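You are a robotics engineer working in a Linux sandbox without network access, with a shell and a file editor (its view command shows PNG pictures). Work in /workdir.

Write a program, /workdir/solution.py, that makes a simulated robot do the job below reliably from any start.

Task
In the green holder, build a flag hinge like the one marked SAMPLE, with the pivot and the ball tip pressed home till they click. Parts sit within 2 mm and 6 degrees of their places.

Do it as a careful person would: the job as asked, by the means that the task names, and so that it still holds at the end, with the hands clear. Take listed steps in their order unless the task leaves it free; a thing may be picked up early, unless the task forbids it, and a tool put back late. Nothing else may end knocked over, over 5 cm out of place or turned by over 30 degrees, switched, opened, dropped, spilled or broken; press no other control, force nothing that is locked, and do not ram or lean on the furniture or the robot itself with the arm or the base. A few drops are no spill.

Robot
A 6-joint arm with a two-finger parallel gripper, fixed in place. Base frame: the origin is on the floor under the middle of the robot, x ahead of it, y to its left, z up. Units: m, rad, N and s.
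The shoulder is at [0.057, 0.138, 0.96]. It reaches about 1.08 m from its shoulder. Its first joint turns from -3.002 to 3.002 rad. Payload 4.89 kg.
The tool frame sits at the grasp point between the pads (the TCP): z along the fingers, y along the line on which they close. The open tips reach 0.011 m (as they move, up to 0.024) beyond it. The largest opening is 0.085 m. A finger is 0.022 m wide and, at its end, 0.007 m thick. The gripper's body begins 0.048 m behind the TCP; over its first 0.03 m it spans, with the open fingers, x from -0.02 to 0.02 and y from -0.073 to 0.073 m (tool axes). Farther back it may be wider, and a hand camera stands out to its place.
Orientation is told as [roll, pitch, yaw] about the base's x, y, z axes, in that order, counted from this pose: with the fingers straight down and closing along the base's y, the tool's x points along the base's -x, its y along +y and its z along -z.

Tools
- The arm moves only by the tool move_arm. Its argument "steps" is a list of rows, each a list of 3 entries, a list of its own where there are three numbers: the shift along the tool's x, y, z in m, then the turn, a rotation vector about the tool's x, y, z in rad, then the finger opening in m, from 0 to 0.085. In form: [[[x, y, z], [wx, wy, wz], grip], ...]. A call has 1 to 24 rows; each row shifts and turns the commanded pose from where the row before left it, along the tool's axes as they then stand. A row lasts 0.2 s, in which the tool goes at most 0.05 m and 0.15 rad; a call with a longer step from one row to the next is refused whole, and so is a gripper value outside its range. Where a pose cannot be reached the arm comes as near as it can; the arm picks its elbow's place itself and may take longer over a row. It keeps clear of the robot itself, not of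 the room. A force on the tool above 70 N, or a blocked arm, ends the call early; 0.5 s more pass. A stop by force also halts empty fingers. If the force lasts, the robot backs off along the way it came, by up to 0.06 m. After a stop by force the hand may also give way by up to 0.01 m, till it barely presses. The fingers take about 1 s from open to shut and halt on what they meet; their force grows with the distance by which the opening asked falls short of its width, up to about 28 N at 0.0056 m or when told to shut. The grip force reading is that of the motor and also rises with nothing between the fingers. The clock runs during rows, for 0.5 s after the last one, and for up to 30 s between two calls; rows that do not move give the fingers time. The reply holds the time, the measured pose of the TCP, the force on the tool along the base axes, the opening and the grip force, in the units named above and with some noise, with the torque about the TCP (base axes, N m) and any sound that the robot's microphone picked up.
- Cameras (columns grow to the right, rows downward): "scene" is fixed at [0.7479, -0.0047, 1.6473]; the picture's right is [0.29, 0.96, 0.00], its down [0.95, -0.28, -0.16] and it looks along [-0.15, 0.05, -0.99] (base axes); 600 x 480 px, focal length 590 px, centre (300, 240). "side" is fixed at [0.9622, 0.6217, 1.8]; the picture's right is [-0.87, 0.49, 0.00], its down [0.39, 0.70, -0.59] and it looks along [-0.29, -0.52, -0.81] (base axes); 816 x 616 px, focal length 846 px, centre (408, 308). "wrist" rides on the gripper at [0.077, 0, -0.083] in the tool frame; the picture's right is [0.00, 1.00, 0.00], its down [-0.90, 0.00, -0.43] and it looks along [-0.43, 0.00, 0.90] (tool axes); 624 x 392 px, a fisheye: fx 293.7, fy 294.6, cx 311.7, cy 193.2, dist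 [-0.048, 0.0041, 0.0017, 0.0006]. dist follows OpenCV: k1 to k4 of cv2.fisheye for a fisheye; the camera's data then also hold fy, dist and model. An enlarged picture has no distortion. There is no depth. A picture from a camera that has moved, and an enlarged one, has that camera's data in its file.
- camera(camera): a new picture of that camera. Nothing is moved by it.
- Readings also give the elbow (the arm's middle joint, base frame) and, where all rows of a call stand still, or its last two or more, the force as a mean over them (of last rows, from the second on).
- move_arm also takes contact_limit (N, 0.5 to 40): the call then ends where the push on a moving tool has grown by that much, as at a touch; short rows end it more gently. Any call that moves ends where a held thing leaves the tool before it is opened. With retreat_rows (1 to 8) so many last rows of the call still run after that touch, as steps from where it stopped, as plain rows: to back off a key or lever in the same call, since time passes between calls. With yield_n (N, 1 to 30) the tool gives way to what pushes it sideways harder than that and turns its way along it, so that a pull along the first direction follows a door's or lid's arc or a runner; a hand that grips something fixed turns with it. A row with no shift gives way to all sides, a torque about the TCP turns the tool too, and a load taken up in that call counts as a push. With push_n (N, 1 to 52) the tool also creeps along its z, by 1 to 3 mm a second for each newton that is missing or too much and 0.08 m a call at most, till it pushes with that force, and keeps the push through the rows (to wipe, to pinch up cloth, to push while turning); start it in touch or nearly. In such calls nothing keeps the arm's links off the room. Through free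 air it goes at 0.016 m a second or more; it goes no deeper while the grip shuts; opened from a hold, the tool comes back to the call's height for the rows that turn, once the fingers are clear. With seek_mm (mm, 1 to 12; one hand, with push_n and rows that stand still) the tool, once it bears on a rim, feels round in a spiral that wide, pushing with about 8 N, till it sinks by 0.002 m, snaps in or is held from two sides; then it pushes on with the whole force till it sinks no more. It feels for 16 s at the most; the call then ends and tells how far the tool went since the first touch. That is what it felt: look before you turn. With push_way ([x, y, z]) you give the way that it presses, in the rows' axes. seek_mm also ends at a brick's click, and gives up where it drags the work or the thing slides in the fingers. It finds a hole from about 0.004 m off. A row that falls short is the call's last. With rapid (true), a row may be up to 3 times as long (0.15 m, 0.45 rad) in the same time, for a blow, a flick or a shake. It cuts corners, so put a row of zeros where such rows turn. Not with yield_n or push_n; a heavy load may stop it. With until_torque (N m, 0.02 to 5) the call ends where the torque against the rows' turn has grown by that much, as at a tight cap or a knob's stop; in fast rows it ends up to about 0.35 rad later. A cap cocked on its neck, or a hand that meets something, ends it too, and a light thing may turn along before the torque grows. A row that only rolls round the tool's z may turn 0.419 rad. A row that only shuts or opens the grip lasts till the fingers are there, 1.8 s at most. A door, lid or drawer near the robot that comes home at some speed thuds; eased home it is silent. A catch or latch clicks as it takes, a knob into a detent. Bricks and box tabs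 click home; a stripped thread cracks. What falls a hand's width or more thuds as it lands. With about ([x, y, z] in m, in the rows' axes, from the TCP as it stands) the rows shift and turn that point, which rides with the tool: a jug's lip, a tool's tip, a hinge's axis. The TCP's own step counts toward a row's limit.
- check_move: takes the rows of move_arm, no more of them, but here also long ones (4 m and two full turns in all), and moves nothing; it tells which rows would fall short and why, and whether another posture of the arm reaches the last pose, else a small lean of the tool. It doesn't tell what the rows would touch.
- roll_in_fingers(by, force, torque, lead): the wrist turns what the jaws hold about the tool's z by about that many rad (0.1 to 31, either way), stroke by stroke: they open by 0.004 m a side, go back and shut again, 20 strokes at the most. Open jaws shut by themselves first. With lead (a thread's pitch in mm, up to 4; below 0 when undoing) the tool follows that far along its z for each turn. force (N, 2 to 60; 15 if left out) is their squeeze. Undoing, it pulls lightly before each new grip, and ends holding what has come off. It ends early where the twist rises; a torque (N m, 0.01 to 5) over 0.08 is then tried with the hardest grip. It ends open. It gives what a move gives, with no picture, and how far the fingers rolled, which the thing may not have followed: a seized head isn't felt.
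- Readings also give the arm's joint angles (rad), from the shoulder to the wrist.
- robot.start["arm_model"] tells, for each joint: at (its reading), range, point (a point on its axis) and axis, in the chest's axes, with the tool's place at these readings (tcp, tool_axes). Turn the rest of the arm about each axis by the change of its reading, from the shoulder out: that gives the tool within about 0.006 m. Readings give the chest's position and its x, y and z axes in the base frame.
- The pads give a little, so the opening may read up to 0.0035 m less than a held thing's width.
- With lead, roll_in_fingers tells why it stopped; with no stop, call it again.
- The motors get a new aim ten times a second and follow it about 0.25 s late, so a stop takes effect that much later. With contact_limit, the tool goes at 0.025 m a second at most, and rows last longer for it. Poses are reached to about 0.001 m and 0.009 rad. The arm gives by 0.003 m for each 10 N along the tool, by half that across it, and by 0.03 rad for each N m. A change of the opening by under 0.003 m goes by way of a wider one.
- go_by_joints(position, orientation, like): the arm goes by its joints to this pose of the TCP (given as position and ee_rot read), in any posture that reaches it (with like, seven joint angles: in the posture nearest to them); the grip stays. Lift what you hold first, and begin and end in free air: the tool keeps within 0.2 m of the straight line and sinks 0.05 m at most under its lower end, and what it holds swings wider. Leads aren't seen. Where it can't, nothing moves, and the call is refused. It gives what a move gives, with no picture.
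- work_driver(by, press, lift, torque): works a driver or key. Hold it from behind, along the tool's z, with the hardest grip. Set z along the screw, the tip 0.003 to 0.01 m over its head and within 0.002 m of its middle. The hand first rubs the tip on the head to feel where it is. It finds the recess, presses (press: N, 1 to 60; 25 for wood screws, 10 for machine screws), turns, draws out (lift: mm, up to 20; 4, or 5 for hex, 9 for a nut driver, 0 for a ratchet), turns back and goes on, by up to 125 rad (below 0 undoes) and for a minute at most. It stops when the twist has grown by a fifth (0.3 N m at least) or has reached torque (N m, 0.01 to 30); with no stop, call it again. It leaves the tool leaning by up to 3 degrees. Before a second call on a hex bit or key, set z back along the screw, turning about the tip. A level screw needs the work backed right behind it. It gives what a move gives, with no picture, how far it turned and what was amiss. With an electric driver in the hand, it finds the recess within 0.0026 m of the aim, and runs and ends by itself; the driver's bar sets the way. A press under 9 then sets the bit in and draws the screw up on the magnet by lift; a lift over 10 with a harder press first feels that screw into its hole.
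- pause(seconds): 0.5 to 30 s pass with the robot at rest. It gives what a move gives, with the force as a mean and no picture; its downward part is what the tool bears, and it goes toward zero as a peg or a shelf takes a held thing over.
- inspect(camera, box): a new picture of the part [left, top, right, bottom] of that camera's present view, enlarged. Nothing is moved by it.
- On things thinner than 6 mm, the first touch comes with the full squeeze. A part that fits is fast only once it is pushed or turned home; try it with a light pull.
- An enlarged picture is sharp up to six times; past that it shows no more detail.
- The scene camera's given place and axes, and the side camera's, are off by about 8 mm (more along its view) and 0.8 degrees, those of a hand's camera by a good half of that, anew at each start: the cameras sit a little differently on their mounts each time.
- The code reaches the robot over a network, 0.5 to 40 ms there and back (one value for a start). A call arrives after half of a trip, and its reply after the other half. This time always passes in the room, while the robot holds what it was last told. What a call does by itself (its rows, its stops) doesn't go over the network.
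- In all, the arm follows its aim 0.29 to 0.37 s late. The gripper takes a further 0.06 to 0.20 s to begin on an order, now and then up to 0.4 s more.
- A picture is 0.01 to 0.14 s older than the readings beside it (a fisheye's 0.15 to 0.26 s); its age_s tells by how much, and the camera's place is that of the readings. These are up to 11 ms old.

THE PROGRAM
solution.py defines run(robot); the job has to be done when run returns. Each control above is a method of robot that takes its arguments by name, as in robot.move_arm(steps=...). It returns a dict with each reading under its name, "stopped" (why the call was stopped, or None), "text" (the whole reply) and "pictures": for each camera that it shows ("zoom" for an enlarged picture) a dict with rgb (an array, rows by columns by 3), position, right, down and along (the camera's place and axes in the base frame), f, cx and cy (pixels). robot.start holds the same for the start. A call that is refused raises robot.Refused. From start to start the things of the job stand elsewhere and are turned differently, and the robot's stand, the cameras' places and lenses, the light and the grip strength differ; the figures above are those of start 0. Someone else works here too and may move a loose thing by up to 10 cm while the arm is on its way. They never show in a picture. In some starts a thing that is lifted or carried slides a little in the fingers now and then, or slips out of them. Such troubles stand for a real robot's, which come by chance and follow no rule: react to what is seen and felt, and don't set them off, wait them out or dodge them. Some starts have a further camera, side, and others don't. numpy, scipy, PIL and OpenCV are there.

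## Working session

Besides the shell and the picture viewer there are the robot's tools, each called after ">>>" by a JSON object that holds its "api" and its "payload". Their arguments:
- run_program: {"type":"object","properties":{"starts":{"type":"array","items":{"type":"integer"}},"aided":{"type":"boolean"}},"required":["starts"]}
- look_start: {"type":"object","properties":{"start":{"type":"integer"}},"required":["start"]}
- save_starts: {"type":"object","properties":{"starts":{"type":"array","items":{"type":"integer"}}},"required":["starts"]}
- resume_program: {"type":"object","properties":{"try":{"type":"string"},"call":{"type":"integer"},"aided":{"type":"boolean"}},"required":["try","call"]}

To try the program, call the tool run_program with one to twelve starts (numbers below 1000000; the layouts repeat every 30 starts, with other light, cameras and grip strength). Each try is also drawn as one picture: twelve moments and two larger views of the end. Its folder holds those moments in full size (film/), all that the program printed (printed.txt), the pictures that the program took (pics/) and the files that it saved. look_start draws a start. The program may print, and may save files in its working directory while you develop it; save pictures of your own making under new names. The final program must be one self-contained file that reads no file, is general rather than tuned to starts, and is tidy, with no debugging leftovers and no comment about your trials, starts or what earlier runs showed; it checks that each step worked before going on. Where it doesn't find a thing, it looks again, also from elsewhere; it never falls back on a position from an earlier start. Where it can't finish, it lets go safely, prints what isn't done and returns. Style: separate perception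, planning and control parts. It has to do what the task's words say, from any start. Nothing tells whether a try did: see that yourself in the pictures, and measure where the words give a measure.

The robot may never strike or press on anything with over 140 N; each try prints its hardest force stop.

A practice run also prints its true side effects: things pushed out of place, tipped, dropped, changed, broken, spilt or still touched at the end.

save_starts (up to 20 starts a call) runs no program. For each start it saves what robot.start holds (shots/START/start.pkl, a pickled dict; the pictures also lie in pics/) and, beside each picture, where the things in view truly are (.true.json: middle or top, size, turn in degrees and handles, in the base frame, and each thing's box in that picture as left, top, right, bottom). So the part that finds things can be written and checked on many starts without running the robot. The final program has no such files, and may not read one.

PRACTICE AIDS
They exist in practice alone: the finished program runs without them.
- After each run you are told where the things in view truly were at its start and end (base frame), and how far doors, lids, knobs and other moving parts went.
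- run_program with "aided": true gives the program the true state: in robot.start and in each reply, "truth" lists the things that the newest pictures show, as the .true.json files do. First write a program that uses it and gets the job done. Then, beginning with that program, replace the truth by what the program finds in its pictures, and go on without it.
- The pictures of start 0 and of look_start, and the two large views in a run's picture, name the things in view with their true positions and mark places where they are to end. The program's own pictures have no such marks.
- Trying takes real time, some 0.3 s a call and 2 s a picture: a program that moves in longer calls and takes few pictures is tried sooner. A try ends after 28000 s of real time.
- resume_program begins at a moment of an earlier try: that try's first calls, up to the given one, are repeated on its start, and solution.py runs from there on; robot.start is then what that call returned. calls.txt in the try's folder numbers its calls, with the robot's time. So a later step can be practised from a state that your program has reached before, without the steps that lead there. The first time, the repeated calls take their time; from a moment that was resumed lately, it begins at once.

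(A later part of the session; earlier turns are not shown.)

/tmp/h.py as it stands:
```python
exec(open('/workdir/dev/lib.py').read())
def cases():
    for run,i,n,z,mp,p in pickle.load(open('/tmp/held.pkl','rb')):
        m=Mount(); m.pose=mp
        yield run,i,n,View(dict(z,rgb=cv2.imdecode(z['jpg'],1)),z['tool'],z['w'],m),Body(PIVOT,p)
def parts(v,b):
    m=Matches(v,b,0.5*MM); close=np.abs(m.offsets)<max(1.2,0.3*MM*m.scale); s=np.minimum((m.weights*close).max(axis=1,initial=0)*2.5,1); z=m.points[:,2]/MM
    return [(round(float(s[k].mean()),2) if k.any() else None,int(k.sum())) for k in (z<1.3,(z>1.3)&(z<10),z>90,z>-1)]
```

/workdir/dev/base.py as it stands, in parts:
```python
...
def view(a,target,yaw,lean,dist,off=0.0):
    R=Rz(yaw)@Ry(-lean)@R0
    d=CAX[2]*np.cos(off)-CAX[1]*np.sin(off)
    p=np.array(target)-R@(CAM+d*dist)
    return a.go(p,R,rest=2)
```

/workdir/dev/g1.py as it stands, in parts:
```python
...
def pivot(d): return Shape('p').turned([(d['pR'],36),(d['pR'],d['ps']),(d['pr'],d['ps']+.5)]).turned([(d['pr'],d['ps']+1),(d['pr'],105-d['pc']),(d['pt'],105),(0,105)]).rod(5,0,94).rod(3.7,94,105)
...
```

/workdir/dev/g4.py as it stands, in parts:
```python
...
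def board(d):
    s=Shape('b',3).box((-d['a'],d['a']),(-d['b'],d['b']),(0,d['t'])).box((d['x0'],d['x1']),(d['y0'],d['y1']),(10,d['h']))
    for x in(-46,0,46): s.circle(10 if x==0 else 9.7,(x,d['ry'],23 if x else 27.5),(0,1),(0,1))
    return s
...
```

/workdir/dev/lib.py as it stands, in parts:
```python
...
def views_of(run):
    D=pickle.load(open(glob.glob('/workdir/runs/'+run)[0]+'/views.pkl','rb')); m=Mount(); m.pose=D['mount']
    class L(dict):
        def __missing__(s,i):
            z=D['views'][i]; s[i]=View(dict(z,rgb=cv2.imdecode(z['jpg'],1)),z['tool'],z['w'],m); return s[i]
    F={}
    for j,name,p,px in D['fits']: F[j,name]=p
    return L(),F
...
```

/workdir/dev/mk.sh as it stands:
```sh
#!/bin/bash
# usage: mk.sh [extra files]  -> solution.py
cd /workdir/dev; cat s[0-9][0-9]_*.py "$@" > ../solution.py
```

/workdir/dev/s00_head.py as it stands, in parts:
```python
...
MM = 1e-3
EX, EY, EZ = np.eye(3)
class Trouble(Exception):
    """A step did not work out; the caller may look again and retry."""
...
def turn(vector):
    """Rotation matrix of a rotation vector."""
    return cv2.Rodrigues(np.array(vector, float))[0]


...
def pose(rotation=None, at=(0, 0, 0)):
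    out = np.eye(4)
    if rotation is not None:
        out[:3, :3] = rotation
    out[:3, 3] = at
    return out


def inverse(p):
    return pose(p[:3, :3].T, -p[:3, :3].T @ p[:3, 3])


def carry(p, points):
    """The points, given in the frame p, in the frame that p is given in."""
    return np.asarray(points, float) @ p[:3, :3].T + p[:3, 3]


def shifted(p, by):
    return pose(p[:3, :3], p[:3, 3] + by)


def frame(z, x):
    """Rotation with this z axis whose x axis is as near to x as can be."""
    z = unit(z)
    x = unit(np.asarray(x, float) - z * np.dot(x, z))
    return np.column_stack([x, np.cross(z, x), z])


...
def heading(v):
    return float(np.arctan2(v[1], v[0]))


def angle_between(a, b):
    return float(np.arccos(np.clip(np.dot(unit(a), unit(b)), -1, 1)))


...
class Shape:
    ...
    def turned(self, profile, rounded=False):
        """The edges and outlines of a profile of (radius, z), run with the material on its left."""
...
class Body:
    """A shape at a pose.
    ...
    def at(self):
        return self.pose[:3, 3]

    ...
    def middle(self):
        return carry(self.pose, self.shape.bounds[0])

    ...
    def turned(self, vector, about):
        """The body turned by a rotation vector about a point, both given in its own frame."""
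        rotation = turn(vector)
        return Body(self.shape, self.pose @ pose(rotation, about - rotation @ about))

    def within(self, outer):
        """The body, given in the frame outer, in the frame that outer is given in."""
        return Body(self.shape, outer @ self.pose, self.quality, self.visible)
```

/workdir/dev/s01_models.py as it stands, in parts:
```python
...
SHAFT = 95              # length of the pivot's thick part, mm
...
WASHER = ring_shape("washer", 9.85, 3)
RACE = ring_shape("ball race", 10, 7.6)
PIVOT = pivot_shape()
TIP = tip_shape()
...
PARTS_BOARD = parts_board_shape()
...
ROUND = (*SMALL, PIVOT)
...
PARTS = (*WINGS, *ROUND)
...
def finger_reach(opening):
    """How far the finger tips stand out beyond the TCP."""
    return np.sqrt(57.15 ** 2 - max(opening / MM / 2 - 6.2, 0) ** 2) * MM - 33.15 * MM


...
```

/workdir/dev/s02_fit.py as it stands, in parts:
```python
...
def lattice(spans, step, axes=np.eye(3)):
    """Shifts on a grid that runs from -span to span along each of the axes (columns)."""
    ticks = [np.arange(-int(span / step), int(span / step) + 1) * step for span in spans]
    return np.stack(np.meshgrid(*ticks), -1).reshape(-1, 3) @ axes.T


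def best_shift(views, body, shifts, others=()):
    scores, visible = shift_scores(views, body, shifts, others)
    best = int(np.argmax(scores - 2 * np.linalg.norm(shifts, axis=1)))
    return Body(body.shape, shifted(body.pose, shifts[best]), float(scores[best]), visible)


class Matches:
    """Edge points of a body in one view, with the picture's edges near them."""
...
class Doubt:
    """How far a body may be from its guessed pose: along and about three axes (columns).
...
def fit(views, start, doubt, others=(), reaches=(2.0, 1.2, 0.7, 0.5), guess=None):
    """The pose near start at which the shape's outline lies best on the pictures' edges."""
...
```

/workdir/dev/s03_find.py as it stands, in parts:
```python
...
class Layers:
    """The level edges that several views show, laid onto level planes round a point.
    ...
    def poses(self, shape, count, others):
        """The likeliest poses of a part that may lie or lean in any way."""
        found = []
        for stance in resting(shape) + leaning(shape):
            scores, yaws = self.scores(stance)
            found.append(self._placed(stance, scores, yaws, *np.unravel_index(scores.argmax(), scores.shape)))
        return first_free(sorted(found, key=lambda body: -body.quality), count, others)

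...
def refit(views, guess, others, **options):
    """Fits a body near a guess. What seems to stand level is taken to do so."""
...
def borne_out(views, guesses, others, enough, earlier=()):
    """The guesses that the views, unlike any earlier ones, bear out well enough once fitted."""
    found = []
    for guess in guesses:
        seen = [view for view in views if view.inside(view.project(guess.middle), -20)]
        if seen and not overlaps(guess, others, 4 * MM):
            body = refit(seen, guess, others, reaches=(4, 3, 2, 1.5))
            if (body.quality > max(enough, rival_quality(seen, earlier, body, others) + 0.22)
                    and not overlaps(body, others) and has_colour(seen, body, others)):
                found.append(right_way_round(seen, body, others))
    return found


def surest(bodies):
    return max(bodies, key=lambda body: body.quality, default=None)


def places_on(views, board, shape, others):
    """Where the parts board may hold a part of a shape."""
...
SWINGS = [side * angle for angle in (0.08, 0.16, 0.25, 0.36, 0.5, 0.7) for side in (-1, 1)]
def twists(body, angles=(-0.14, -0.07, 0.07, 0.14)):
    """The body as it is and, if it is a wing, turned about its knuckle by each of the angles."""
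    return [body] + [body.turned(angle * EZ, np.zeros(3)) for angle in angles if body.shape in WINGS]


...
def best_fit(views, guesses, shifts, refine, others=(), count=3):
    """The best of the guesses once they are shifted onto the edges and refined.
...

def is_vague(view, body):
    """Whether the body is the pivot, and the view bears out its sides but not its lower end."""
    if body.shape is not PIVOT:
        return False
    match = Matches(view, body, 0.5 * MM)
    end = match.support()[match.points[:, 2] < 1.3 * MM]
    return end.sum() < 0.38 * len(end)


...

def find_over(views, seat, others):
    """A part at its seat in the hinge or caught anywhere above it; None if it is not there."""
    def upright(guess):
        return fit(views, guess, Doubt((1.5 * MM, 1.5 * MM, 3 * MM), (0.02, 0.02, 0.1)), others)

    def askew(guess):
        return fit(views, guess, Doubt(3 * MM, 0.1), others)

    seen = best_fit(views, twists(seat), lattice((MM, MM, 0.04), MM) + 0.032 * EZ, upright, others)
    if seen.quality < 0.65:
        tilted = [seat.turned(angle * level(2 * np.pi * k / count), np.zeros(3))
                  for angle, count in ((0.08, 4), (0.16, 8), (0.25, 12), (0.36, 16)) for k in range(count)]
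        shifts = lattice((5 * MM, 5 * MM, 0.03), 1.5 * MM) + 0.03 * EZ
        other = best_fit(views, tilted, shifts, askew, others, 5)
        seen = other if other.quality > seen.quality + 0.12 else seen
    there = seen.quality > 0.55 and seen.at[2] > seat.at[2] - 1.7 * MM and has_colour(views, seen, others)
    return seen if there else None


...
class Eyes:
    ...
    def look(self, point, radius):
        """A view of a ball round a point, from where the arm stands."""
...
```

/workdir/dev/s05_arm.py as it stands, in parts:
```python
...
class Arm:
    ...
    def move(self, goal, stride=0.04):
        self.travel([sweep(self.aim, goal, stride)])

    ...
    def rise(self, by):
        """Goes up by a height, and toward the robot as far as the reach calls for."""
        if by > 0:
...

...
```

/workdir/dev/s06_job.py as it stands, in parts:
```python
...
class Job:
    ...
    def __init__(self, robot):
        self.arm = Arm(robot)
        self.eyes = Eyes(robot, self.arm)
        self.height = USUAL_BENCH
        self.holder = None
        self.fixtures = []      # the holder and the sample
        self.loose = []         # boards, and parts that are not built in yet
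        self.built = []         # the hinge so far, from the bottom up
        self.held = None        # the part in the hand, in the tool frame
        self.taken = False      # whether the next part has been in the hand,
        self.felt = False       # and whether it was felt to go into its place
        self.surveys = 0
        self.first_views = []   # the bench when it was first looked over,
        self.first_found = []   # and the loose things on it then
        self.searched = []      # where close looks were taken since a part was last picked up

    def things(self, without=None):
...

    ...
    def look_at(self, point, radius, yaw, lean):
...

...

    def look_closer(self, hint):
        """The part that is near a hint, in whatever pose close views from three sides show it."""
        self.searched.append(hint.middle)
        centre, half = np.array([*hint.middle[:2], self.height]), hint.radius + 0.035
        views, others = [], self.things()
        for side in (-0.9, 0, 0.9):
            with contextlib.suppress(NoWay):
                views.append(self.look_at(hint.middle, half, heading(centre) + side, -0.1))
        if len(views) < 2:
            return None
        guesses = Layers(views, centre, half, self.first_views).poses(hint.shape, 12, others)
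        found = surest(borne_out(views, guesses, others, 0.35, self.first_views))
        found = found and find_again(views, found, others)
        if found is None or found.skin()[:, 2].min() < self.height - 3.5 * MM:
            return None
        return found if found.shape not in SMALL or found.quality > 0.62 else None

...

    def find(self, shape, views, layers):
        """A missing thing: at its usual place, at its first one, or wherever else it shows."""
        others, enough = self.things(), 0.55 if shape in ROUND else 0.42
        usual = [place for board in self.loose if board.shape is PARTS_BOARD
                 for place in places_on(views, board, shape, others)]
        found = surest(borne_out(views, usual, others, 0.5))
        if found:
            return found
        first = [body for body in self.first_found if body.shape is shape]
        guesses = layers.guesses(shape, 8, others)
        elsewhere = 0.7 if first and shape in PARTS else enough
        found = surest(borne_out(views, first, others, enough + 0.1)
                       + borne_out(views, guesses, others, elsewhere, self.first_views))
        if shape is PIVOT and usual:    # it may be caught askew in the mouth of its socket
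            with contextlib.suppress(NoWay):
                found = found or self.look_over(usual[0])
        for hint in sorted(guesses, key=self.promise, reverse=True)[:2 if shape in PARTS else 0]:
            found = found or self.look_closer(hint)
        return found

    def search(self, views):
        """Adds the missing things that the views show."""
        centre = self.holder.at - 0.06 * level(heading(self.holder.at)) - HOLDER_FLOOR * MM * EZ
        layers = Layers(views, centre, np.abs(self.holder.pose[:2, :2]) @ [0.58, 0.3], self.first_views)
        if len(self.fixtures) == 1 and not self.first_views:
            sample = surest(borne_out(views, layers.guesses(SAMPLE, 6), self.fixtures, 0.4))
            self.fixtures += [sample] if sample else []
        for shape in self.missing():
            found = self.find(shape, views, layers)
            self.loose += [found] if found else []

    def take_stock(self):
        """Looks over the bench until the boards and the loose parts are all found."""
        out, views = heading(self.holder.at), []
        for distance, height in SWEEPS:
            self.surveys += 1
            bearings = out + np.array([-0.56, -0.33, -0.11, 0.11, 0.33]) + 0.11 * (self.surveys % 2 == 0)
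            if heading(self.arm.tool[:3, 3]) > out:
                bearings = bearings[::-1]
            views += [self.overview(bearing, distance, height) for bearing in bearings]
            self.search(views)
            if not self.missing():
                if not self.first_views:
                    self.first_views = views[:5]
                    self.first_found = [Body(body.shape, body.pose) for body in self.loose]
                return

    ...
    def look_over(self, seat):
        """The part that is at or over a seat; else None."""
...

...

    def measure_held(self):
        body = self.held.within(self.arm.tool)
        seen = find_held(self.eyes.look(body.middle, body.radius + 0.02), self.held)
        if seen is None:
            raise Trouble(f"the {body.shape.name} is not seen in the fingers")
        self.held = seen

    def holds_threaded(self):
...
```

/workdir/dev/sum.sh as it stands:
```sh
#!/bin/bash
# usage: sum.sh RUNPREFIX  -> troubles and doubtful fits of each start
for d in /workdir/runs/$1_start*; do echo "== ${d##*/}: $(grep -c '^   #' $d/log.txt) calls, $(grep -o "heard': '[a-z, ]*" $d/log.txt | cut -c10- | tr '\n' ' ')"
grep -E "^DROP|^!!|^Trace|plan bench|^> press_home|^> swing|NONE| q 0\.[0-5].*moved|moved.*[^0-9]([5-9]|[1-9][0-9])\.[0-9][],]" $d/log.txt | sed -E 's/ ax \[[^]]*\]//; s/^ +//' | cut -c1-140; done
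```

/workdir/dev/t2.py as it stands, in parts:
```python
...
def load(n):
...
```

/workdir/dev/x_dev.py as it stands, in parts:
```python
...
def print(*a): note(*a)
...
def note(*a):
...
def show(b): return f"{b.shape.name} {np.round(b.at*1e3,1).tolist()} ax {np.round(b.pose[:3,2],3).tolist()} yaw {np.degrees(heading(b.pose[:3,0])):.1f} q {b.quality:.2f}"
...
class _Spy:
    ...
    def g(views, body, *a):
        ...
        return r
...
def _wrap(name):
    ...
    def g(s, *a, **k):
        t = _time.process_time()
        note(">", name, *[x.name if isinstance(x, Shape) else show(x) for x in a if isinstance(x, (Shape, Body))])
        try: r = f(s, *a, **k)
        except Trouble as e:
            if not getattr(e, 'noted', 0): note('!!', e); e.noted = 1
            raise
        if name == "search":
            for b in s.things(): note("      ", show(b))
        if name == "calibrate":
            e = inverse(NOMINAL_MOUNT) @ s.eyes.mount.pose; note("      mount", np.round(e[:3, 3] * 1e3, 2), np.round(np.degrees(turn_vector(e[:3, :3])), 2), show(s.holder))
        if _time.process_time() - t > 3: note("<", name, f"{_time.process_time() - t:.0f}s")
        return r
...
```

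```bash
cd /workdir/dev; python - <<'E'
s=open('s03_find.py').read()
a,b=s.index('def is_vague'),s.index('def find_over')
s=s[:a]+'''def pivot_support(view, pivot):
    """How well a view bears out the pivot's lower end, its lowest stretch, its top, and all of it."""
    match = Matches(view, pivot, 0.5 * MM)
    support, z = match.support(), match.points[:, 2] / MM
    return [support[zone].sum() / max(zone.sum(), 1) for zone in (z < 1.3, z < 10, z > SHAFT - 5, z > -1)]


def is_vague(view, body):
    """Whether the body is the pivot, and the view does not bear out where its lower end is."""
    return body.shape is PIVOT and pivot_support(view, body)[0] < 0.38


def find_held(view, held):
    """A part between the pads, in the tool frame, which may have slid or swung since last seen."""
    axes, expected = view.tool[:3, :3], held.within(view.tool)
    pads = carry(inverse(held.pose), (finger_reach(view.opening) - 6 * MM) * EZ)

    def slide(body):
        return carry(body.pose, pads) - carry(expected.pose, pads)

    def swung(angles):
        return [body for angle in angles for body in twists(expected.turned(angle * held.pose[1, :3], pads))]

    def near(guess, swing=0.05):
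        doubt = Doubt((0.8 * MM, 0.5 * MM, 4 * MM), (0.03, swing, 0.05), axes, pads)
        return fit([view], guess, doubt, guess=Body(held.shape, shifted(guess.pose, -slide(guess))))

    def far(guess):
        return fit([view], guess, Doubt((3 * MM, 0.5 * MM, 3 * MM), 0.07, axes, pads))

    def merit(pivot):
        swing = angle_between(pivot.pose[:3, 2], expected.pose[:3, 2])
        return sum(pivot_support(view, pivot)) - 60 * np.linalg.norm(slide(pivot)) - swing

    if held.shape is PIVOT:     # its sides look much the same however it has swung, so its ends decide
        shifts, guesses = lattice((0, MM, 8 * MM), MM, axes), swung(np.arange(-10, 11) * 0.02)
        seen = max((near(best_shift([view], guess, shifts), 0.01) for guess in guesses), key=merit)
    else:
        seen = best_fit([view], [expected], lattice((2 * MM, MM, 8 * MM), MM, axes), near)
    if seen.quality < 0.72:
        shifts = lattice((0.024, 0, 0.024), 1.2 * MM, axes)
        other = best_fit([view], swung((0, *SWINGS)), shifts, far, count=5)
        margin = 0.08 + 10 * np.linalg.norm(slide(other) - slide(seen)) + 0.1 * is_vague(view, other)
        seen = other if other.evidence > seen.evidence + min(margin, 0.25) * seen.visible else seen
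    return seen.within(inverse(view.tool)) if seen.quality > 0.45 else None


'''+s[b:]
open('s03_find.py','w').write(s)
E
cat > /tmp/a.py <<'E'
exec(open('/tmp/h.py').read())
rng=np.random.default_rng(int(sys.argv[1])); E=[]
for run,i,n,v,b in cases():
    held=b.within(inverse(v.tool))
    if (run,i) in (('020_start19',22),('031_start144',22)) or (run=='039_start1919' and i<56):
        if sys.argv[1]!='1': continue
        nominal=Body(PIVOT,pose(frame(-EZ,held.pose[:3,0]),[0,0,finger_reach(0.01)+0.066]))
        for name,h in (('nominal',nominal),('last',held)):
            if name=='last' and i in (49,22): continue
            if name=='nominal' and i>50: continue
            r=find_held(v,h); print(run,i,name,'foot',np.round(r.at*1e3,1),'q %.2f'%r.quality,'vague',is_vague(v,r.within(v.tool)),'was',np.round(held.at*1e3,1))
        continue
    pads=carry(inverse(held.pose),(finger_reach(v.opening)-6*MM)*EZ)
    for amp,sl in ((0.015,1.5e-3),(0.1,1.5e-3),(0.06,5e-3)):
        h=held.turned(rng.choice([-1,1])*amp*rng.uniform(.5,1.5)*held.pose[1,:3],pads); h=Body(PIVOT,shifted(h.pose,[rng.normal()*4e-4,0,np.clip(rng.normal(),-1.5,1.5)*sl]))
        r=find_held(v,h); E.append(np.hypot(*(r.within(v.tool).at-b.at)[:2])*1e3 if r else 99)
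        if E[-1]>1: print('  bad',run,i,amp,round(E[-1],1),r and is_vague(v,r.within(v.tool)))
e=np.array(E).reshape(-1,3); print('median',np.median(e,0),'>1mm',(e>1).sum(0),'>2mm',(e>2).sum(0),len(e))
E
python /tmp/a.py 1 > /tmp/o1 & python /tmp/a.py 2 > /tmp/o2; wait; cat /tmp/o1 /tmp/o2; grep -A14 "find_held \[22\]" ../runs/020_start19/log.txt | cut -c1-130 | head -5
```

```text
020_start19 22 nominal foot [14.   0.8 90.5] q 0.65 vague True was [26.2 -0.3 87.7]
  bad 020_start29 24 0.1 10.5 False
  bad 022_start48 36 0.015 11.2 False
  bad 022_start48 36 0.06 11.2 False
  bad 023_start61 22 0.06 7.3 False
  bad 023_start62 26 0.1 1.4 False
  bad 023_start62 26 0.06 11.6 True
  bad 027_start127 32 0.1 12.2 False
031_start144 22 nominal foot [ 0.5 -0.1 91.1] q 0.48 vague False was [-12.7  -0.5  95.2]
  bad 031_start145 22 0.06 8.4 False
039_start1919 49 nominal foot [ 0.2  0.  90.9] q 0.50 vague True was [-7.9 -0.4 89.2]
039_start1919 50 nominal foot [ 0.7  0.2 90.5] q 0.58 vague False was [-9.2 -0.2 89.4]
039_start1919 50 last foot [-0.   0.3 92.6] q 0.59 vague False was [-9.2 -0.2 89.4]
039_start1919 51 last foot [-0.3  0.4 92.8] q 0.58 vague False was [-9.5 -0.2 89.8]
039_start1919 52 last foot [-0.4  0.4 93. ] q 0.57 vague False was [-9.6 -0.2 90. ]
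039_start1919 53 last foot [-0.4  0.4 93. ] q 0.60 vague False was [-9.5 -0.2 90.3]
039_start1919 54 last foot [-0.3  0.4 93.6] q 0.58 vague True was [-10.   -0.2  90. ]
039_start1919 55 last foot [-0.1  0.3 93. ] q 0.60 vague False was [-9.4 -0.2 90.1]
median [0.113 0.128 0.118] >1mm [1 3 4] >2mm [1 2 4] 74
  bad 020_start27 22 0.06 8.4 False
  bad 022_start48 35 0.06 7.6 False
  bad 022_start48 36 0.015 8.5 False
  bad 022_start48 36 0.1 8.7 False
  bad 022_start48 36 0.06 11.2 False
  bad 022_start57 35 0.1 1.6 False
  bad 023_start62 26 0.06 11.4 True
  bad 027_start127 32 0.06 12.2 False
median [0.103 0.135 0.129] >1mm [1 2 5] >2mm [1 1 5] 74
      find_held [22]  pivot [908.5, -13.3, 835.8] ax [0.014, -0.024, 1.0] yaw -134.8 q 0.67 moved [-1.5, 1.6, -0.5] 2deg
   #76 t185.1 [4]  p[907.7, -12.3, 899.5] F[-0.2, -0.09, -0.76] w0.01 g21.9  
   #77 t186.5 [4]  p[907.8, -12.4, 901.4] F[-0.01, -0.01, -0.36] w0.01 g21.6  
   #78 t190.8 [18] push_n=5 p[908.0, -12.5, 866.9] F[-0.64, 0.43, -0.34] w0.01 g21.6  
   #79 t192.1 [3] push_n=5 p[907.5, -12.4, 863.3] F[-0.52, 0.04, 1.31] w0.01 g21.6  
```

```bash
cd /workdir/dev; python - <<'E'
s=open('s03_find.py').read()
a,b=s.index('    def far(guess):'),s.index('def find_over')
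s=s[:a]+'''    def far(guess):
        return fit([view], guess, Doubt((3 * MM, 0.5 * MM, 3 * MM), 0.07, axes, pads))

    def anywhere():
        shifts = lattice((0.024, 0, 0.024), 1.2 * MM, axes)
        return best_fit([view], swung((0, *SWINGS)), shifts, far, count=5)

    def merit(pivot):
        moved = 60 * np.linalg.norm(slide(pivot)) + angle_between(pivot.pose[:3, 2], expected.pose[:3, 2])
        return sum(pivot_support(view, pivot)) - min(moved, CAP)

    if held.shape is PIVOT:     # its sides look much the same however it has swung, so its ends decide
        shifts, guesses = lattice((0, MM, 8 * MM), MM, axes), swung(np.arange(-10, 11) * 0.02)
        seen = max([anywhere(), *(near(best_shift([view], g, shifts), 0.01) for g in guesses)], key=merit)
    else:
        seen = best_fit([view], [expected], lattice((2 * MM, MM, 8 * MM), MM, axes), near)
        if seen.quality < 0.72:
            other = anywhere()
            slid = np.linalg.norm(slide(other) - slide(seen))
            margin = min(0.08 + 10 * slid, 0.25)    # the longer the slide, the plainer it has to be
            seen = other if other.evidence > seen.evidence + margin * seen.visible else seen
    return seen.within(inverse(view.tool)) if seen.quality > 0.45 else None


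'''+s[b:]
open('s03_find.py','w').write(s)
E
cat > /tmp/a.py <<'E'
exec(open('/tmp/h.py').read())
rng=np.random.default_rng(int(sys.argv[1])); DATA=[]
for run,i,n,v,b in cases():
    held=b.within(inverse(v.tool)); axes=v.tool[:3,:3]
    if run=='022_start48' and i==36: continue
    if (run,i)==('031_start144',22) or (run=='039_start1919' and i<56):
        CAP=9; held=find_held(v,Body(PIVOT,pose(frame(-EZ,held.pose[:3,0]),[0,0,finger_reach(0.01)+0.066]))); assert abs(held.at[0])<0.002,(run,i)
    for kind,(amp,sl,sx) in enumerate(((0.015,1.5e-3,4e-4),(0.1,1.5e-3,4e-4),(0.06,5e-3,4e-4),(0.15,12e-3,2e-3))):
        pads=carry(inverse(held.pose),(finger_reach(v.opening)-6*MM)*EZ)
        h=held.turned(rng.choice([-1,1])*amp*rng.uniform(.5,1.5)*held.pose[1,:3],pads); h=Body(PIVOT,shifted(h.pose,[rng.normal()*sx,0,np.clip(rng.normal(),-1.5,1.5)*sl]))
        expected=h.within(v.tool); pads=carry(inverse(h.pose),(finger_reach(v.opening)-6*MM)*EZ)
        slide=lambda b:carry(b.pose,pads)-carry(expected.pose,pads)
        near=lambda g:fit([v],g,Doubt((0.8*MM,0.5*MM,4*MM),(0.03,0.01,0.05),axes,pads),guess=Body(PIVOT,shifted(g.pose,-slide(g))))
        far=lambda g:fit([v],g,Doubt((3*MM,0.5*MM,3*MM),0.07,axes,pads))
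        sw=lambda A:[expected.turned(a*h.pose[1,:3],pads) for a in A]
        C=[best_fit([v],sw((0,*SWINGS)),lattice((0.024,0,0.024),1.2*MM,axes),far,count=5)]+[near(best_shift([v],g,lattice((0,MM,z*MM),MM,axes))) for z in (8,20) for g in sw(np.arange(-12,13)*0.02)]
        DATA.append((run,i,kind,np.array([[*pivot_support(v,g),angle_between(g.pose[:3,2],expected.pose[:3,2]),*np.abs(slide(g)@axes/MM)[::2],np.hypot(*(g.at-held.within(v.tool).at)[:2])/MM] for g in C])))
pickle.dump(DATA,open(f'/tmp/sw{sys.argv[1]}.pkl','wb'))
E
python /tmp/a.py 1 & python /tmp/a.py 2; wait
cat > /tmp/d.py <<'E'
import pickle,numpy as np,itertools
D=pickle.load(open('/tmp/sw1.pkl','rb'))+pickle.load(open('/tmp/sw2.pkl','rb')); K=np.array([d[2] for d in D]); R=[]
sets={'far+8':np.r_[0:26],'far+20':np.r_[0,26:51],'20':np.r_[26:51],'all':np.r_[0:51]}
for name,wx,wz,ws,cap in itertools.product(sets,(.06,.12,.2),(0,.01,.02,.04,.06),(0,1),(.5,.8,1.2)):
    e=np.array([(r:=d[3][sets[name]])[np.argmax(r[:,:4].sum(1)-np.minimum(np.hypot(wx*r[:,5],wz*r[:,6])+ws*r[:,4],cap)),7] for d in D])
    c=[int((e[K==k]>1.2).sum()) for k in range(4)]; R.append((10*c[0]+c[1]+c[2]+.3*c[3],c,name,wx,wz,ws,cap))
R.sort(key=lambda r:r[0]); print(len(D)//4)
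for r in R[:10]: print(r[1:])
for n in sets: print(next(r[1:] for r in R if r[2]==n))
E
python /tmp/d.py
```

```text
164
([1, 5, 9, 29], 'far+20', 0.2, 0.06, 1, 0.8)
([1, 7, 7, 30], 'far+20', 0.12, 0.04, 1, 0.8)
([1, 7, 8, 27], 'far+20', 0.12, 0.04, 1, 0.5)
([1, 5, 9, 31], 'far+20', 0.12, 0.06, 1, 0.8)
([1, 5, 11, 25], 'far+20', 0.2, 0.06, 1, 0.5)
([1, 5, 11, 26], 'far+20', 0.12, 0.06, 1, 0.5)
([1, 7, 7, 36], 'far+20', 0.12, 0.04, 1, 1.2)
([1, 5, 11, 30], 'all', 0.2, 0.06, 1, 0.5)
([1, 8, 8, 31], 'far+20', 0.2, 0.04, 1, 0.8)
([1, 5, 11, 31], 'all', 0.12, 0.06, 1, 0.5)
([1, 5, 10, 39], 'far+8', 0.2, 0.06, 1, 0.5)
([1, 5, 9, 29], 'far+20', 0.2, 0.06, 1, 0.8)
([1, 5, 10, 40], '20', 0.12, 0.06, 1, 0.8)
([1, 5, 11, 30], 'all', 0.2, 0.06, 1, 0.5)
```

```bash
cd /workdir/dev; cat > /tmp/d.py <<'E'
import pickle,numpy as np,itertools
np.set_printoptions(suppress=True,linewidth=170)
D=pickle.load(open('/tmp/sw1.pkl','rb'))+pickle.load(open('/tmp/sw2.pkl','rb')); K=np.array([d[2] for d in D])
for ws,cap in itertools.product((1,2,3),(.6,.8)):
    P=[(r:=d[3][np.r_[0,26:51]])[np.argmax(r[:,:4].sum(1)-np.minimum(.06*np.hypot(r[:,5],r[:,6])+ws*r[:,4],cap))] for d in D]; e=np.array([p[7] for p in P])
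    print(ws,cap,[int((e[K==k]>1.2).sum()) for k in range(4)],[(d[0],d[1],p.round(2)) for d,p in zip(D,P) if d[2]==0 and p[7]>1.2][:2])
E
python /tmp/d.py
python - <<'E'
def sub(f,a,b):
    s=open(f).read(); assert s.count(a)==1,(f,a); open(f,'w').write(s.replace(a,b))
sub('s03_find.py','min(moved, CAP)','min(moved, 0.8)')
sub('s03_find.py','lattice((0, MM, 8 * MM), MM, axes), swung(np.arange(-10, 11) * 0.02)','lattice((0, MM, 0.02), MM, axes), swung(np.arange(-12, 13) * 0.02)')
sub('s03_find.py','''            body = refit(seen, guess, others, reaches=(4, 3, 2, 1.5))
''','''            body = refit(seen, guess, others, reaches=(4, 3, 2, 1.5))
            if guess.shape is PIVOT:    # from so far off, its highlight may draw the outline away
                body = surest([body, refit(seen, guess, others)])
''')
sub('s06_job.py','''    def measure_held(self):
        body = self.held.within(self.arm.tool)
        seen = find_held(self.eyes.look(body.middle, body.radius + 0.02), self.held)
        if seen is None:
            raise Trouble(f"the {body.shape.name} is not seen in the fingers")
        self.held = seen
''','''    def measure_held(self, more_looks=2):
        """Measures the part in the fingers; higher up, if it blends in with what is behind it."""
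        body, start = self.held.within(self.arm.tool), self.arm.aim
        view = self.eyes.look(body.middle, body.radius + 0.02)
        seen = find_held(view, self.held)
        if more_looks and self.arm.holds_something and (not seen or is_vague(view, seen.within(view.tool))):
            self.arm.rise(0.012)
            self.measure_held(more_looks - 1)
            self.arm.move(start)
        elif seen:
            self.held = seen
        else:
            raise Trouble(f"the {body.shape.name} is not seen in the fingers")
''')
sub('s06_job.py','''    def look_closer(self, hint):
        """The part that is near a hint, in whatever pose close views from three sides show it."""
        self.searched.append(hint.middle)
        centre, half = np.array([*hint.middle[:2], self.height]), hint.radius + 0.035
        views, others = [], self.things()
        for side in (-0.9, 0, 0.9):
            with contextlib.suppress(NoWay):
                views.append(self.look_at(hint.middle, half, heading(centre) + side, -0.1))
        if len(views) < 2:
            return None
        guesses = Layers(views, centre, half, self.first_views).poses(hint.shape, 12, others)
        found = surest(borne_out(views, guesses, others, 0.35, self.first_views))
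''','''    def look_closer(self, hint, earlier):
        """The part that close views, unlike any earlier ones, show near a hint in whatever pose."""
        self.searched.append(hint.middle)
        centre, half = np.array([*hint.middle[:2], self.height]), hint.radius + 0.035
        views, others = [], self.things()
        for side in (-0.9, 0, 0.9):
            with contextlib.suppress(NoWay):
                views.append(self.look_at(hint.middle, half, heading(centre) + side, -0.1))
        if len(views) < 2:
            return None
        guesses = [hint, *Layers(views, centre, half, earlier).poses(hint.shape, 12, others)]
        found = surest(borne_out(views, guesses, others, 0.35, earlier))
''')
s=open('s06_job.py').read()
a,b=s.index('    def find(self, shape'),s.index('    def search(self')
s=s[:a]+'''    def find(self, shape, views, layers):
        """A missing thing: at its usual place, at its first one, or wherever else it shows."""
        others, enough = self.things(), 0.55 if shape in ROUND else 0.42
        usual = [place for board in self.loose if board.shape is PARTS_BOARD
                 for place in places_on(views, board, shape, others)]
        likely = surest(borne_out(views, usual, others, FAINT))
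        if likely and likely.quality > 0.5:
            return likely
        first = [body for body in self.first_found if body.shape is shape]
        guesses = layers.guesses(shape, 8, others)
        elsewhere = 0.7 if shape in (PARTS if first else ROUND) else enough
        found = surest(borne_out(views, first, others, enough + 0.1)
                       + borne_out(views, guesses, others, elsewhere, self.first_views))
        if shape is PIVOT and usual:    # it may be caught askew in the mouth of its socket
            with contextlib.suppress(NoWay):
                found = found or self.look_over(usual[0])
        elif likely:
            found = found or self.look_closer(likely, ())
        for hint in sorted(guesses, key=self.promise, reverse=True)[:2 if shape in PARTS else 0]:
            found = found or self.look_closer(hint, self.first_views)
        return found

'''+s[b:]
open('s06_job.py','w').write(s)
E
cat > /tmp/e.py <<'E'
exec(open('/workdir/dev/lib.py').read())
FAINT=0.0
for run,tip,ks in (('039_start1919',[.741,.122],(8,19,30)),('039_start1764',[.802,.128],(8,19,30)),('035_start394',[.865,.122],(4,))):
    V,F=views_of(run); L=open(f'/workdir/runs/{run}/log.txt').read()
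    m=re.search(r'\n +parts board \[([^\]]*)\].*yaw (\S+)',L); board=Body(PARTS_BOARD,pose(turn(np.radians(float(m.group(2)))*EZ),np.array(eval(m.group(1)))*MM))
    vs=[]
    for k in ks:
        vs+=[V[i] for i in range(k,k+5)]; others=[board]; o=[]
        for shape in (PIVOT,RACE,WASHER,WASHER,TIP,TIP,RACE):
            b=surest(borne_out(vs,places_on(vs,board,shape,others),others,0.0))
            o.append(f"{shape.name} {b and round(b.quality,2)}"+(f" err {np.hypot(*(b.at[:2]-tip))*1e3:.0f}" if b and shape is TIP else ''))
            if b and (b.quality>.5 or shape is TIP): others.append(b)
        print(run,k,o)
E
python /tmp/e.py
```

```text
1 0.6 [1, 6, 11, 28] [('020_start19', 22, array([0.22, 0.6 , 0.65, 0.69, 0.04, 1.77, 2.2 , 6.12]))]
1 0.8 [1, 6, 11, 29] [('020_start19', 22, array([0.22, 0.6 , 0.65, 0.69, 0.04, 1.77, 2.2 , 6.12]))]
2 0.6 [1, 10, 12, 29] [('020_start19', 22, array([0.22, 0.6 , 0.65, 0.69, 0.04, 1.77, 2.2 , 6.12]))]
2 0.8 [1, 10, 9, 32] [('020_start19', 22, array([0.22, 0.6 , 0.65, 0.69, 0.04, 1.77, 2.2 , 6.12]))]
3 0.6 [1, 13, 12, 27] [('020_start19', 22, array([0.21, 0.59, 0.65, 0.69, 0.03, 1.84, 2.58, 5.25]))]
3 0.8 [1, 13, 8, 33] [('020_start19', 22, array([0.21, 0.59, 0.65, 0.69, 0.03, 1.84, 2.58, 5.25]))]
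039_start1919 8 ['pivot 0.62', 'ball race 0.82', 'washer 0.95', 'washer 0.9', 'ball tip 0.44 err 1', 'ball tip None', 'ball race None']
039_start1919 19 ['pivot 0.6', 'ball race 0.81', 'washer 0.84', 'washer 0.82', 'ball tip 0.47 err 1', 'ball tip None', 'ball race None']
039_start1919 30 ['pivot 0.61', 'ball race 0.82', 'washer 0.83', 'washer 0.82', 'ball tip 0.48 err 1', 'ball tip None', 'ball race None']
039_start1764 8 ['pivot 0.57', 'ball race 0.86', 'washer 0.85', 'washer 0.63', 'ball tip 0.44 err 0', 'ball tip 0.4 err 67', 'ball race None']
039_start1764 19 ['pivot 0.66', 'ball race 0.82', 'washer 0.82', 'washer 0.64', 'ball tip 0.46 err 0', 'ball tip 0.27 err 109', 'ball race None']
039_start1764 30 ['pivot 0.63', 'ball race 0.82', 'washer 0.83', 'washer 0.64', 'ball tip 0.44 err 0', 'ball tip 0.26 err 106', 'ball race None']
035_start394 4 ['pivot None', 'ball race 0.9', 'washer 0.88', 'washer 0.46', 'ball tip 0.75 err 0', 'ball tip None', 'ball race None']
```

```bash
cd /workdir/dev; python - <<'E'
def sub(f,a,b):
    s=open(f).read(); assert s.count(a)==1,(f,a); open(f,'w').write(s.replace(a,b))
sub('s06_job.py','''        likely = surest(borne_out(views, usual, others, FAINT))
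        if likely and likely.quality > 0.5:
''','''        likely = surest(borne_out(views, usual, others, 0.3))
        if likely and likely.quality > 0.53:
''')
sub('s06_job.py','''                if not self.first_views:
                    self.first_views = views[:5]
''','''                if not (self.first_views or self.built or self.taken):
                    self.first_views = views[:5]
''')
sub('s06_job.py','''# the bench when it was first looked over,''','''# the bench before any part was touched,''')
sub('x_dev.py','''        if name == "search":
            for b in s.things(): note("      ", show(b))
''','''        if name == "search":
            for b in s.things(): note("      ", show(b))
        if name == "measure_held" and a: note("!! (looked again higher up)")
''')
E
./mk.sh; python tidy.py; ./mk.sh x_dev.py
```

```text
lines 2228 long [] trailing []
unused []
attrs never read []
suspicious ['print(f"Mishap: {trouble}.")', 'print(f"The hand could not be drawn back: {trouble}.")', 'print("The hinge is built.")', 'print(f"Not done: fitting the {\', \'.join(left)}." if left else "Not done: truing up the long wing.")']
```

>>> {"api": "run_program", "payload": {"starts": [1919,1764,144]}}

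```text
start 1919: the program ran to its end; ended at 405 s after 234 calls; force stops 0; side effects: none; picture: runs/040_start1919/film.png
truly, at the start (base frame, m): short hinge wing middle [0.854, -0.16, 0.773], turned -44.0 degrees; brass washer middle [0.757, 0.236, 0.771], turned -125.0 degrees; black ball race middle [0.731, 0.199, 0.774], turned -125.0 degrees; brass washer middle [0.705, 0.161, 0.771], turned -125.0 degrees; long hinge wing middle [0.676, -0.152, 0.772], turned 40.0 degrees; stepped pivot middle [0.791, 0.2, 0.812], turned -125.0 degrees; ball tip middle [0.741, 0.122, 0.775], turned -23.0 degrees
truly, at the end (base frame, m): short hinge wing middle [0.81, -0.034, 0.781], turned -90.0 degrees; brass washer middle [0.81, -0.015, 0.805], turned -148.0 degrees; black ball race middle [0.81, -0.015, 0.811], turned -135.0 degrees; brass washer middle [0.81, -0.015, 0.816], turned -142.0 degrees; long hinge wing middle [0.81, 0.019, 0.84], turned 90.0 degrees; stepped pivot middle [0.81, -0.015, 0.823], turned -134.0 degrees; ball tip middle [0.81, -0.015, 0.88], turned -39.0 degrees; parts board middle [0.749, 0.186, 0.772], turned -125.0 degrees; parts board middle [0.77, -0.205, 0.768], turned -90.0 degrees; raking hook middle [1.19, 0.129, 0.937], turned -87.0 degrees
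The hinge is built.

start 1764: the program ran to its end; ended at 414 s after 235 calls; force stops 0; side effects: none; picture: runs/040_start1764/film.png
truly, at the start (base frame, m): short hinge wing middle [0.895, -0.344, 0.773], turned -162.0 degrees; brass washer middle [0.796, 0.219, 0.771], turned -119.0 degrees; black ball race middle [0.774, 0.178, 0.774], turned -119.0 degrees; brass washer middle [0.751, 0.138, 0.771], turned -119.0 degrees; long hinge wing middle [0.941, -0.216, 0.772], turned -114.0 degrees; stepped pivot middle [0.833, 0.185, 0.812], turned -119.0 degrees; ball tip middle [0.802, 0.128, 0.775], turned -119.0 degrees
truly, at the end (base frame, m): short hinge wing middle [0.91, -0.034, 0.781], turned -90.0 degrees; brass washer middle [0.91, -0.015, 0.816], turned -147.0 degrees; black ball race middle [0.91, -0.015, 0.811], turned -134.0 degrees; brass washer middle [0.91, -0.015, 0.805], turned -124.0 degrees; long hinge wing middle [0.91, 0.019, 0.84], turned 89.0 degrees; stepped pivot middle [0.91, -0.015, 0.823], turned -130.0 degrees; ball tip middle [0.91, -0.015, 0.88], turned -133.0 degrees; parts board middle [0.793, 0.168, 0.772], turned -119.0 degrees; parts board middle [0.87, -0.205, 0.768], turned -90.0 degrees; raking hook middle [1.29, 0.129, 0.937], turned -87.0 degrees
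truly, parts that move: press ram slides from 0 (shut) to 86 (open) mm: -0 at the start, -0 to -0 on the way, -0 at the end; hinge's free leaf turns from 178 (shut) to 0 (open) degrees: -0 at the start, -0 to -0 on the way, -0 at the end; hinge's free leaf turns from 178 (shut) to 0 (open) degrees: -0 at the start, -0 to -0 on the way, -0 at the end; hinge's free leaf turns from 178 (shut) to 0 (open) degrees: -0 at the start, -0 to -0 on the way, -0 at the end
The hinge is built.

start 144: the program ran to its end; ended at 432 s after 242 calls; force stops 0; side effects: none; picture: runs/040_start144/film.png
truly, at the start (base frame, m): short hinge wing middle [0.895, -0.344, 0.773], turned -162.0 degrees; brass washer middle [0.796, 0.219, 0.771], turned -119.0 degrees; black ball race middle [0.774, 0.178, 0.774], turned -119.0 degrees; brass washer middle [0.751, 0.138, 0.771], turned -119.0 degrees; long hinge wing middle [0.941, -0.216, 0.772], turned -114.0 degrees; stepped pivot middle [0.833, 0.185, 0.812], turned -119.0 degrees; ball tip middle [0.802, 0.128, 0.775], turned -119.0 degrees; parts board middle [0.793, 0.168, 0.772], turned -119.0 degrees; parts board middle [0.87, -0.205, 0.768], turned -90.0 degrees
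truly, at the end (base frame, m): short hinge wing middle [0.91, -0.034, 0.781], turned -90.0 degrees; brass washer middle [0.91, -0.015, 0.816], turned -150.0 degrees; black ball race middle [0.91, -0.015, 0.811], turned -141.0 degrees; brass washer middle [0.91, -0.015, 0.805], turned -134.0 degrees; long hinge wing middle [0.91, 0.019, 0.84], turned 90.0 degrees; stepped pivot middle [0.91, -0.015, 0.823], turned -132.0 degrees; ball tip middle [0.91, -0.015, 0.88], turned -133.0 degrees; parts board middle [0.793, 0.168, 0.772], turned -119.0 degrees; parts board middle [0.87, -0.205, 0.768], turned -90.0 degrees; raking hook middle [1.29, 0.129, 0.937], turned -87.0 degrees
truly, parts that move: press ram slides from 0 (shut) to 86 (open) mm: -0 at the start, -0 to -0 on the way, -0 at the end; hinge's free leaf turns from 178 (shut) to 0 (open) degrees: -0 at the start, -0 to -0 on the way, -0 at the end; hinge's free leaf turns from 178 (shut) to 0 (open) degrees: -0 at the start, -0 to -0 on the way, -0 at the end; hinge's free leaf turns from 178 (shut) to 0 (open) degrees: -0 at the start, -0 to -0 on the way, -0 at the end
The hinge is built.
```

```bash
cd /workdir; dev/sum.sh 040 | cut -c1-130 | head -30; grep -hE "find_held.*pivot|^> look_closer" runs/040*/log.txt | cut -c1-150
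```

```text
== 040_start144: 242 calls, snap snap 
find_held [22]  pivot [909.3, -15.9, 834.9] yaw -134.7 q 0.56 moved [-1.3, 0.3, -1.7] 1deg
find_again [25]  washer [797.0, 220.6, 768.1] yaw -118.0 q 0.59 moved [1.1, 1.5, -3.4] 2deg
find_again [37]  washer [795.8, 221.0, 765.7] yaw -117.0 q 0.81 moved [-0.1, 1.9, -5.8] 1deg
== 040_start1764: 235 calls, snap snap 
== 040_start1919: 234 calls, snap snap 
find_held [20]  short wing [810.5, -14.1, 801.8] yaw -90.2 q 0.58 moved [0.1, -0.6, -0.6] 1deg
find_held [21]  short wing [810.8, -14.9, 802.5] yaw -90.1 q 0.59 moved [0.0, -0.2, -0.1] 0deg
find_again [24]  pivot [793.4, 207.4, 755.9] yaw -125.3 q 0.76 moved [4.4, 8.1, -3.6] 5deg
find_again [25]  pivot [791.9, 202.1, 759.0] yaw -125.3 q 0.81 moved [-1.5, -5.3, -0.6] 3deg
find_held [27]  pivot [804.5, -24.1, 834.7] yaw -135.5 q 0.50 moved [-5.5, -8.9, -0.8] 7deg
find_held [28]  pivot [815.2, -7.4, 839.0] yaw -135.0 q 0.63 moved [4.1, 7.6, 2.8] 7deg
      find_held [22]  pivot [909.3, -15.9, 834.9] ax [0.022, -0.013, 1.0] yaw -134.7 q 0.56 moved [-1.3, 0.3, -1.7] 1deg
> look_closer ball tip [802.6, 127.8, 760.1] ax [0.001, -0.0, 1.0] yaw -118.7 q 0.42
      find_held [25]  pivot [909.6, -14.5, 836.0] ax [0.019, -0.007, 1.0] yaw -135.1 q 0.74 moved [-1.0, 1.2, -0.4] 1deg
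> look_closer ball tip [741.7, 122.4, 760.0] ax [0.001, -0.0, 1.0] yaw -125.4 q 0.41
      find_held [27]  pivot [804.5, -24.1, 834.7] ax [0.061, 0.115, 0.992] yaw -135.5 q 0.50 moved [-5.5, -8.9, -0.8] 7deg
      find_held [28]  pivot [815.2, -7.4, 839.0] ax [-0.056, -0.105, 0.993] yaw -135.0 q 0.63 moved [4.1, 7.6, 2.8] 7deg
```

```bash
cd /workdir/dev; ls; wc -l s0*.py; cat mk.sh
```

```text
bak
bak23
bak25
bak31
bak39
base.py
final_036.py
g1.py
g2.py
g3.py
g4.py
g5.py
g6.py
geo.py
lg.sh
lib.py
mk.sh
mount0.pkl
off.py
old_job.txt
s00_head.py
s01_models.py
s02_fit.py
s03_find.py
s04_plan.py
s05_arm.py
s06_job.py
sum.sh
t1.py
t10.py
t11.py
t1b.py
t1c.py
t2.py
t3.py
t4.py
t5.py
t6.py
t7.py
t8.py
t9.py
tidy.py
v.py
x_board.py
x_chk.py
x_dev.py
x_drop.py
x_e1.py
x_e2.py
x_e3.py
x_flip.py
x_p.py
x_resume.py
x_slide.py
x_survey.py
x_t1.py
x_tamp.py
   297 s00_head.py
   134 s01_models.py
   283 s02_fit.py
   406 s03_find.py
   458 s04_plan.py
   121 s05_arm.py
   529 s06_job.py
  2228 total
#!/bin/bash
# usage: mk.sh [extra files]  -> solution.py
cd /workdir/dev; cat s[0-9][0-9]_*.py "$@" > ../solution.py
```

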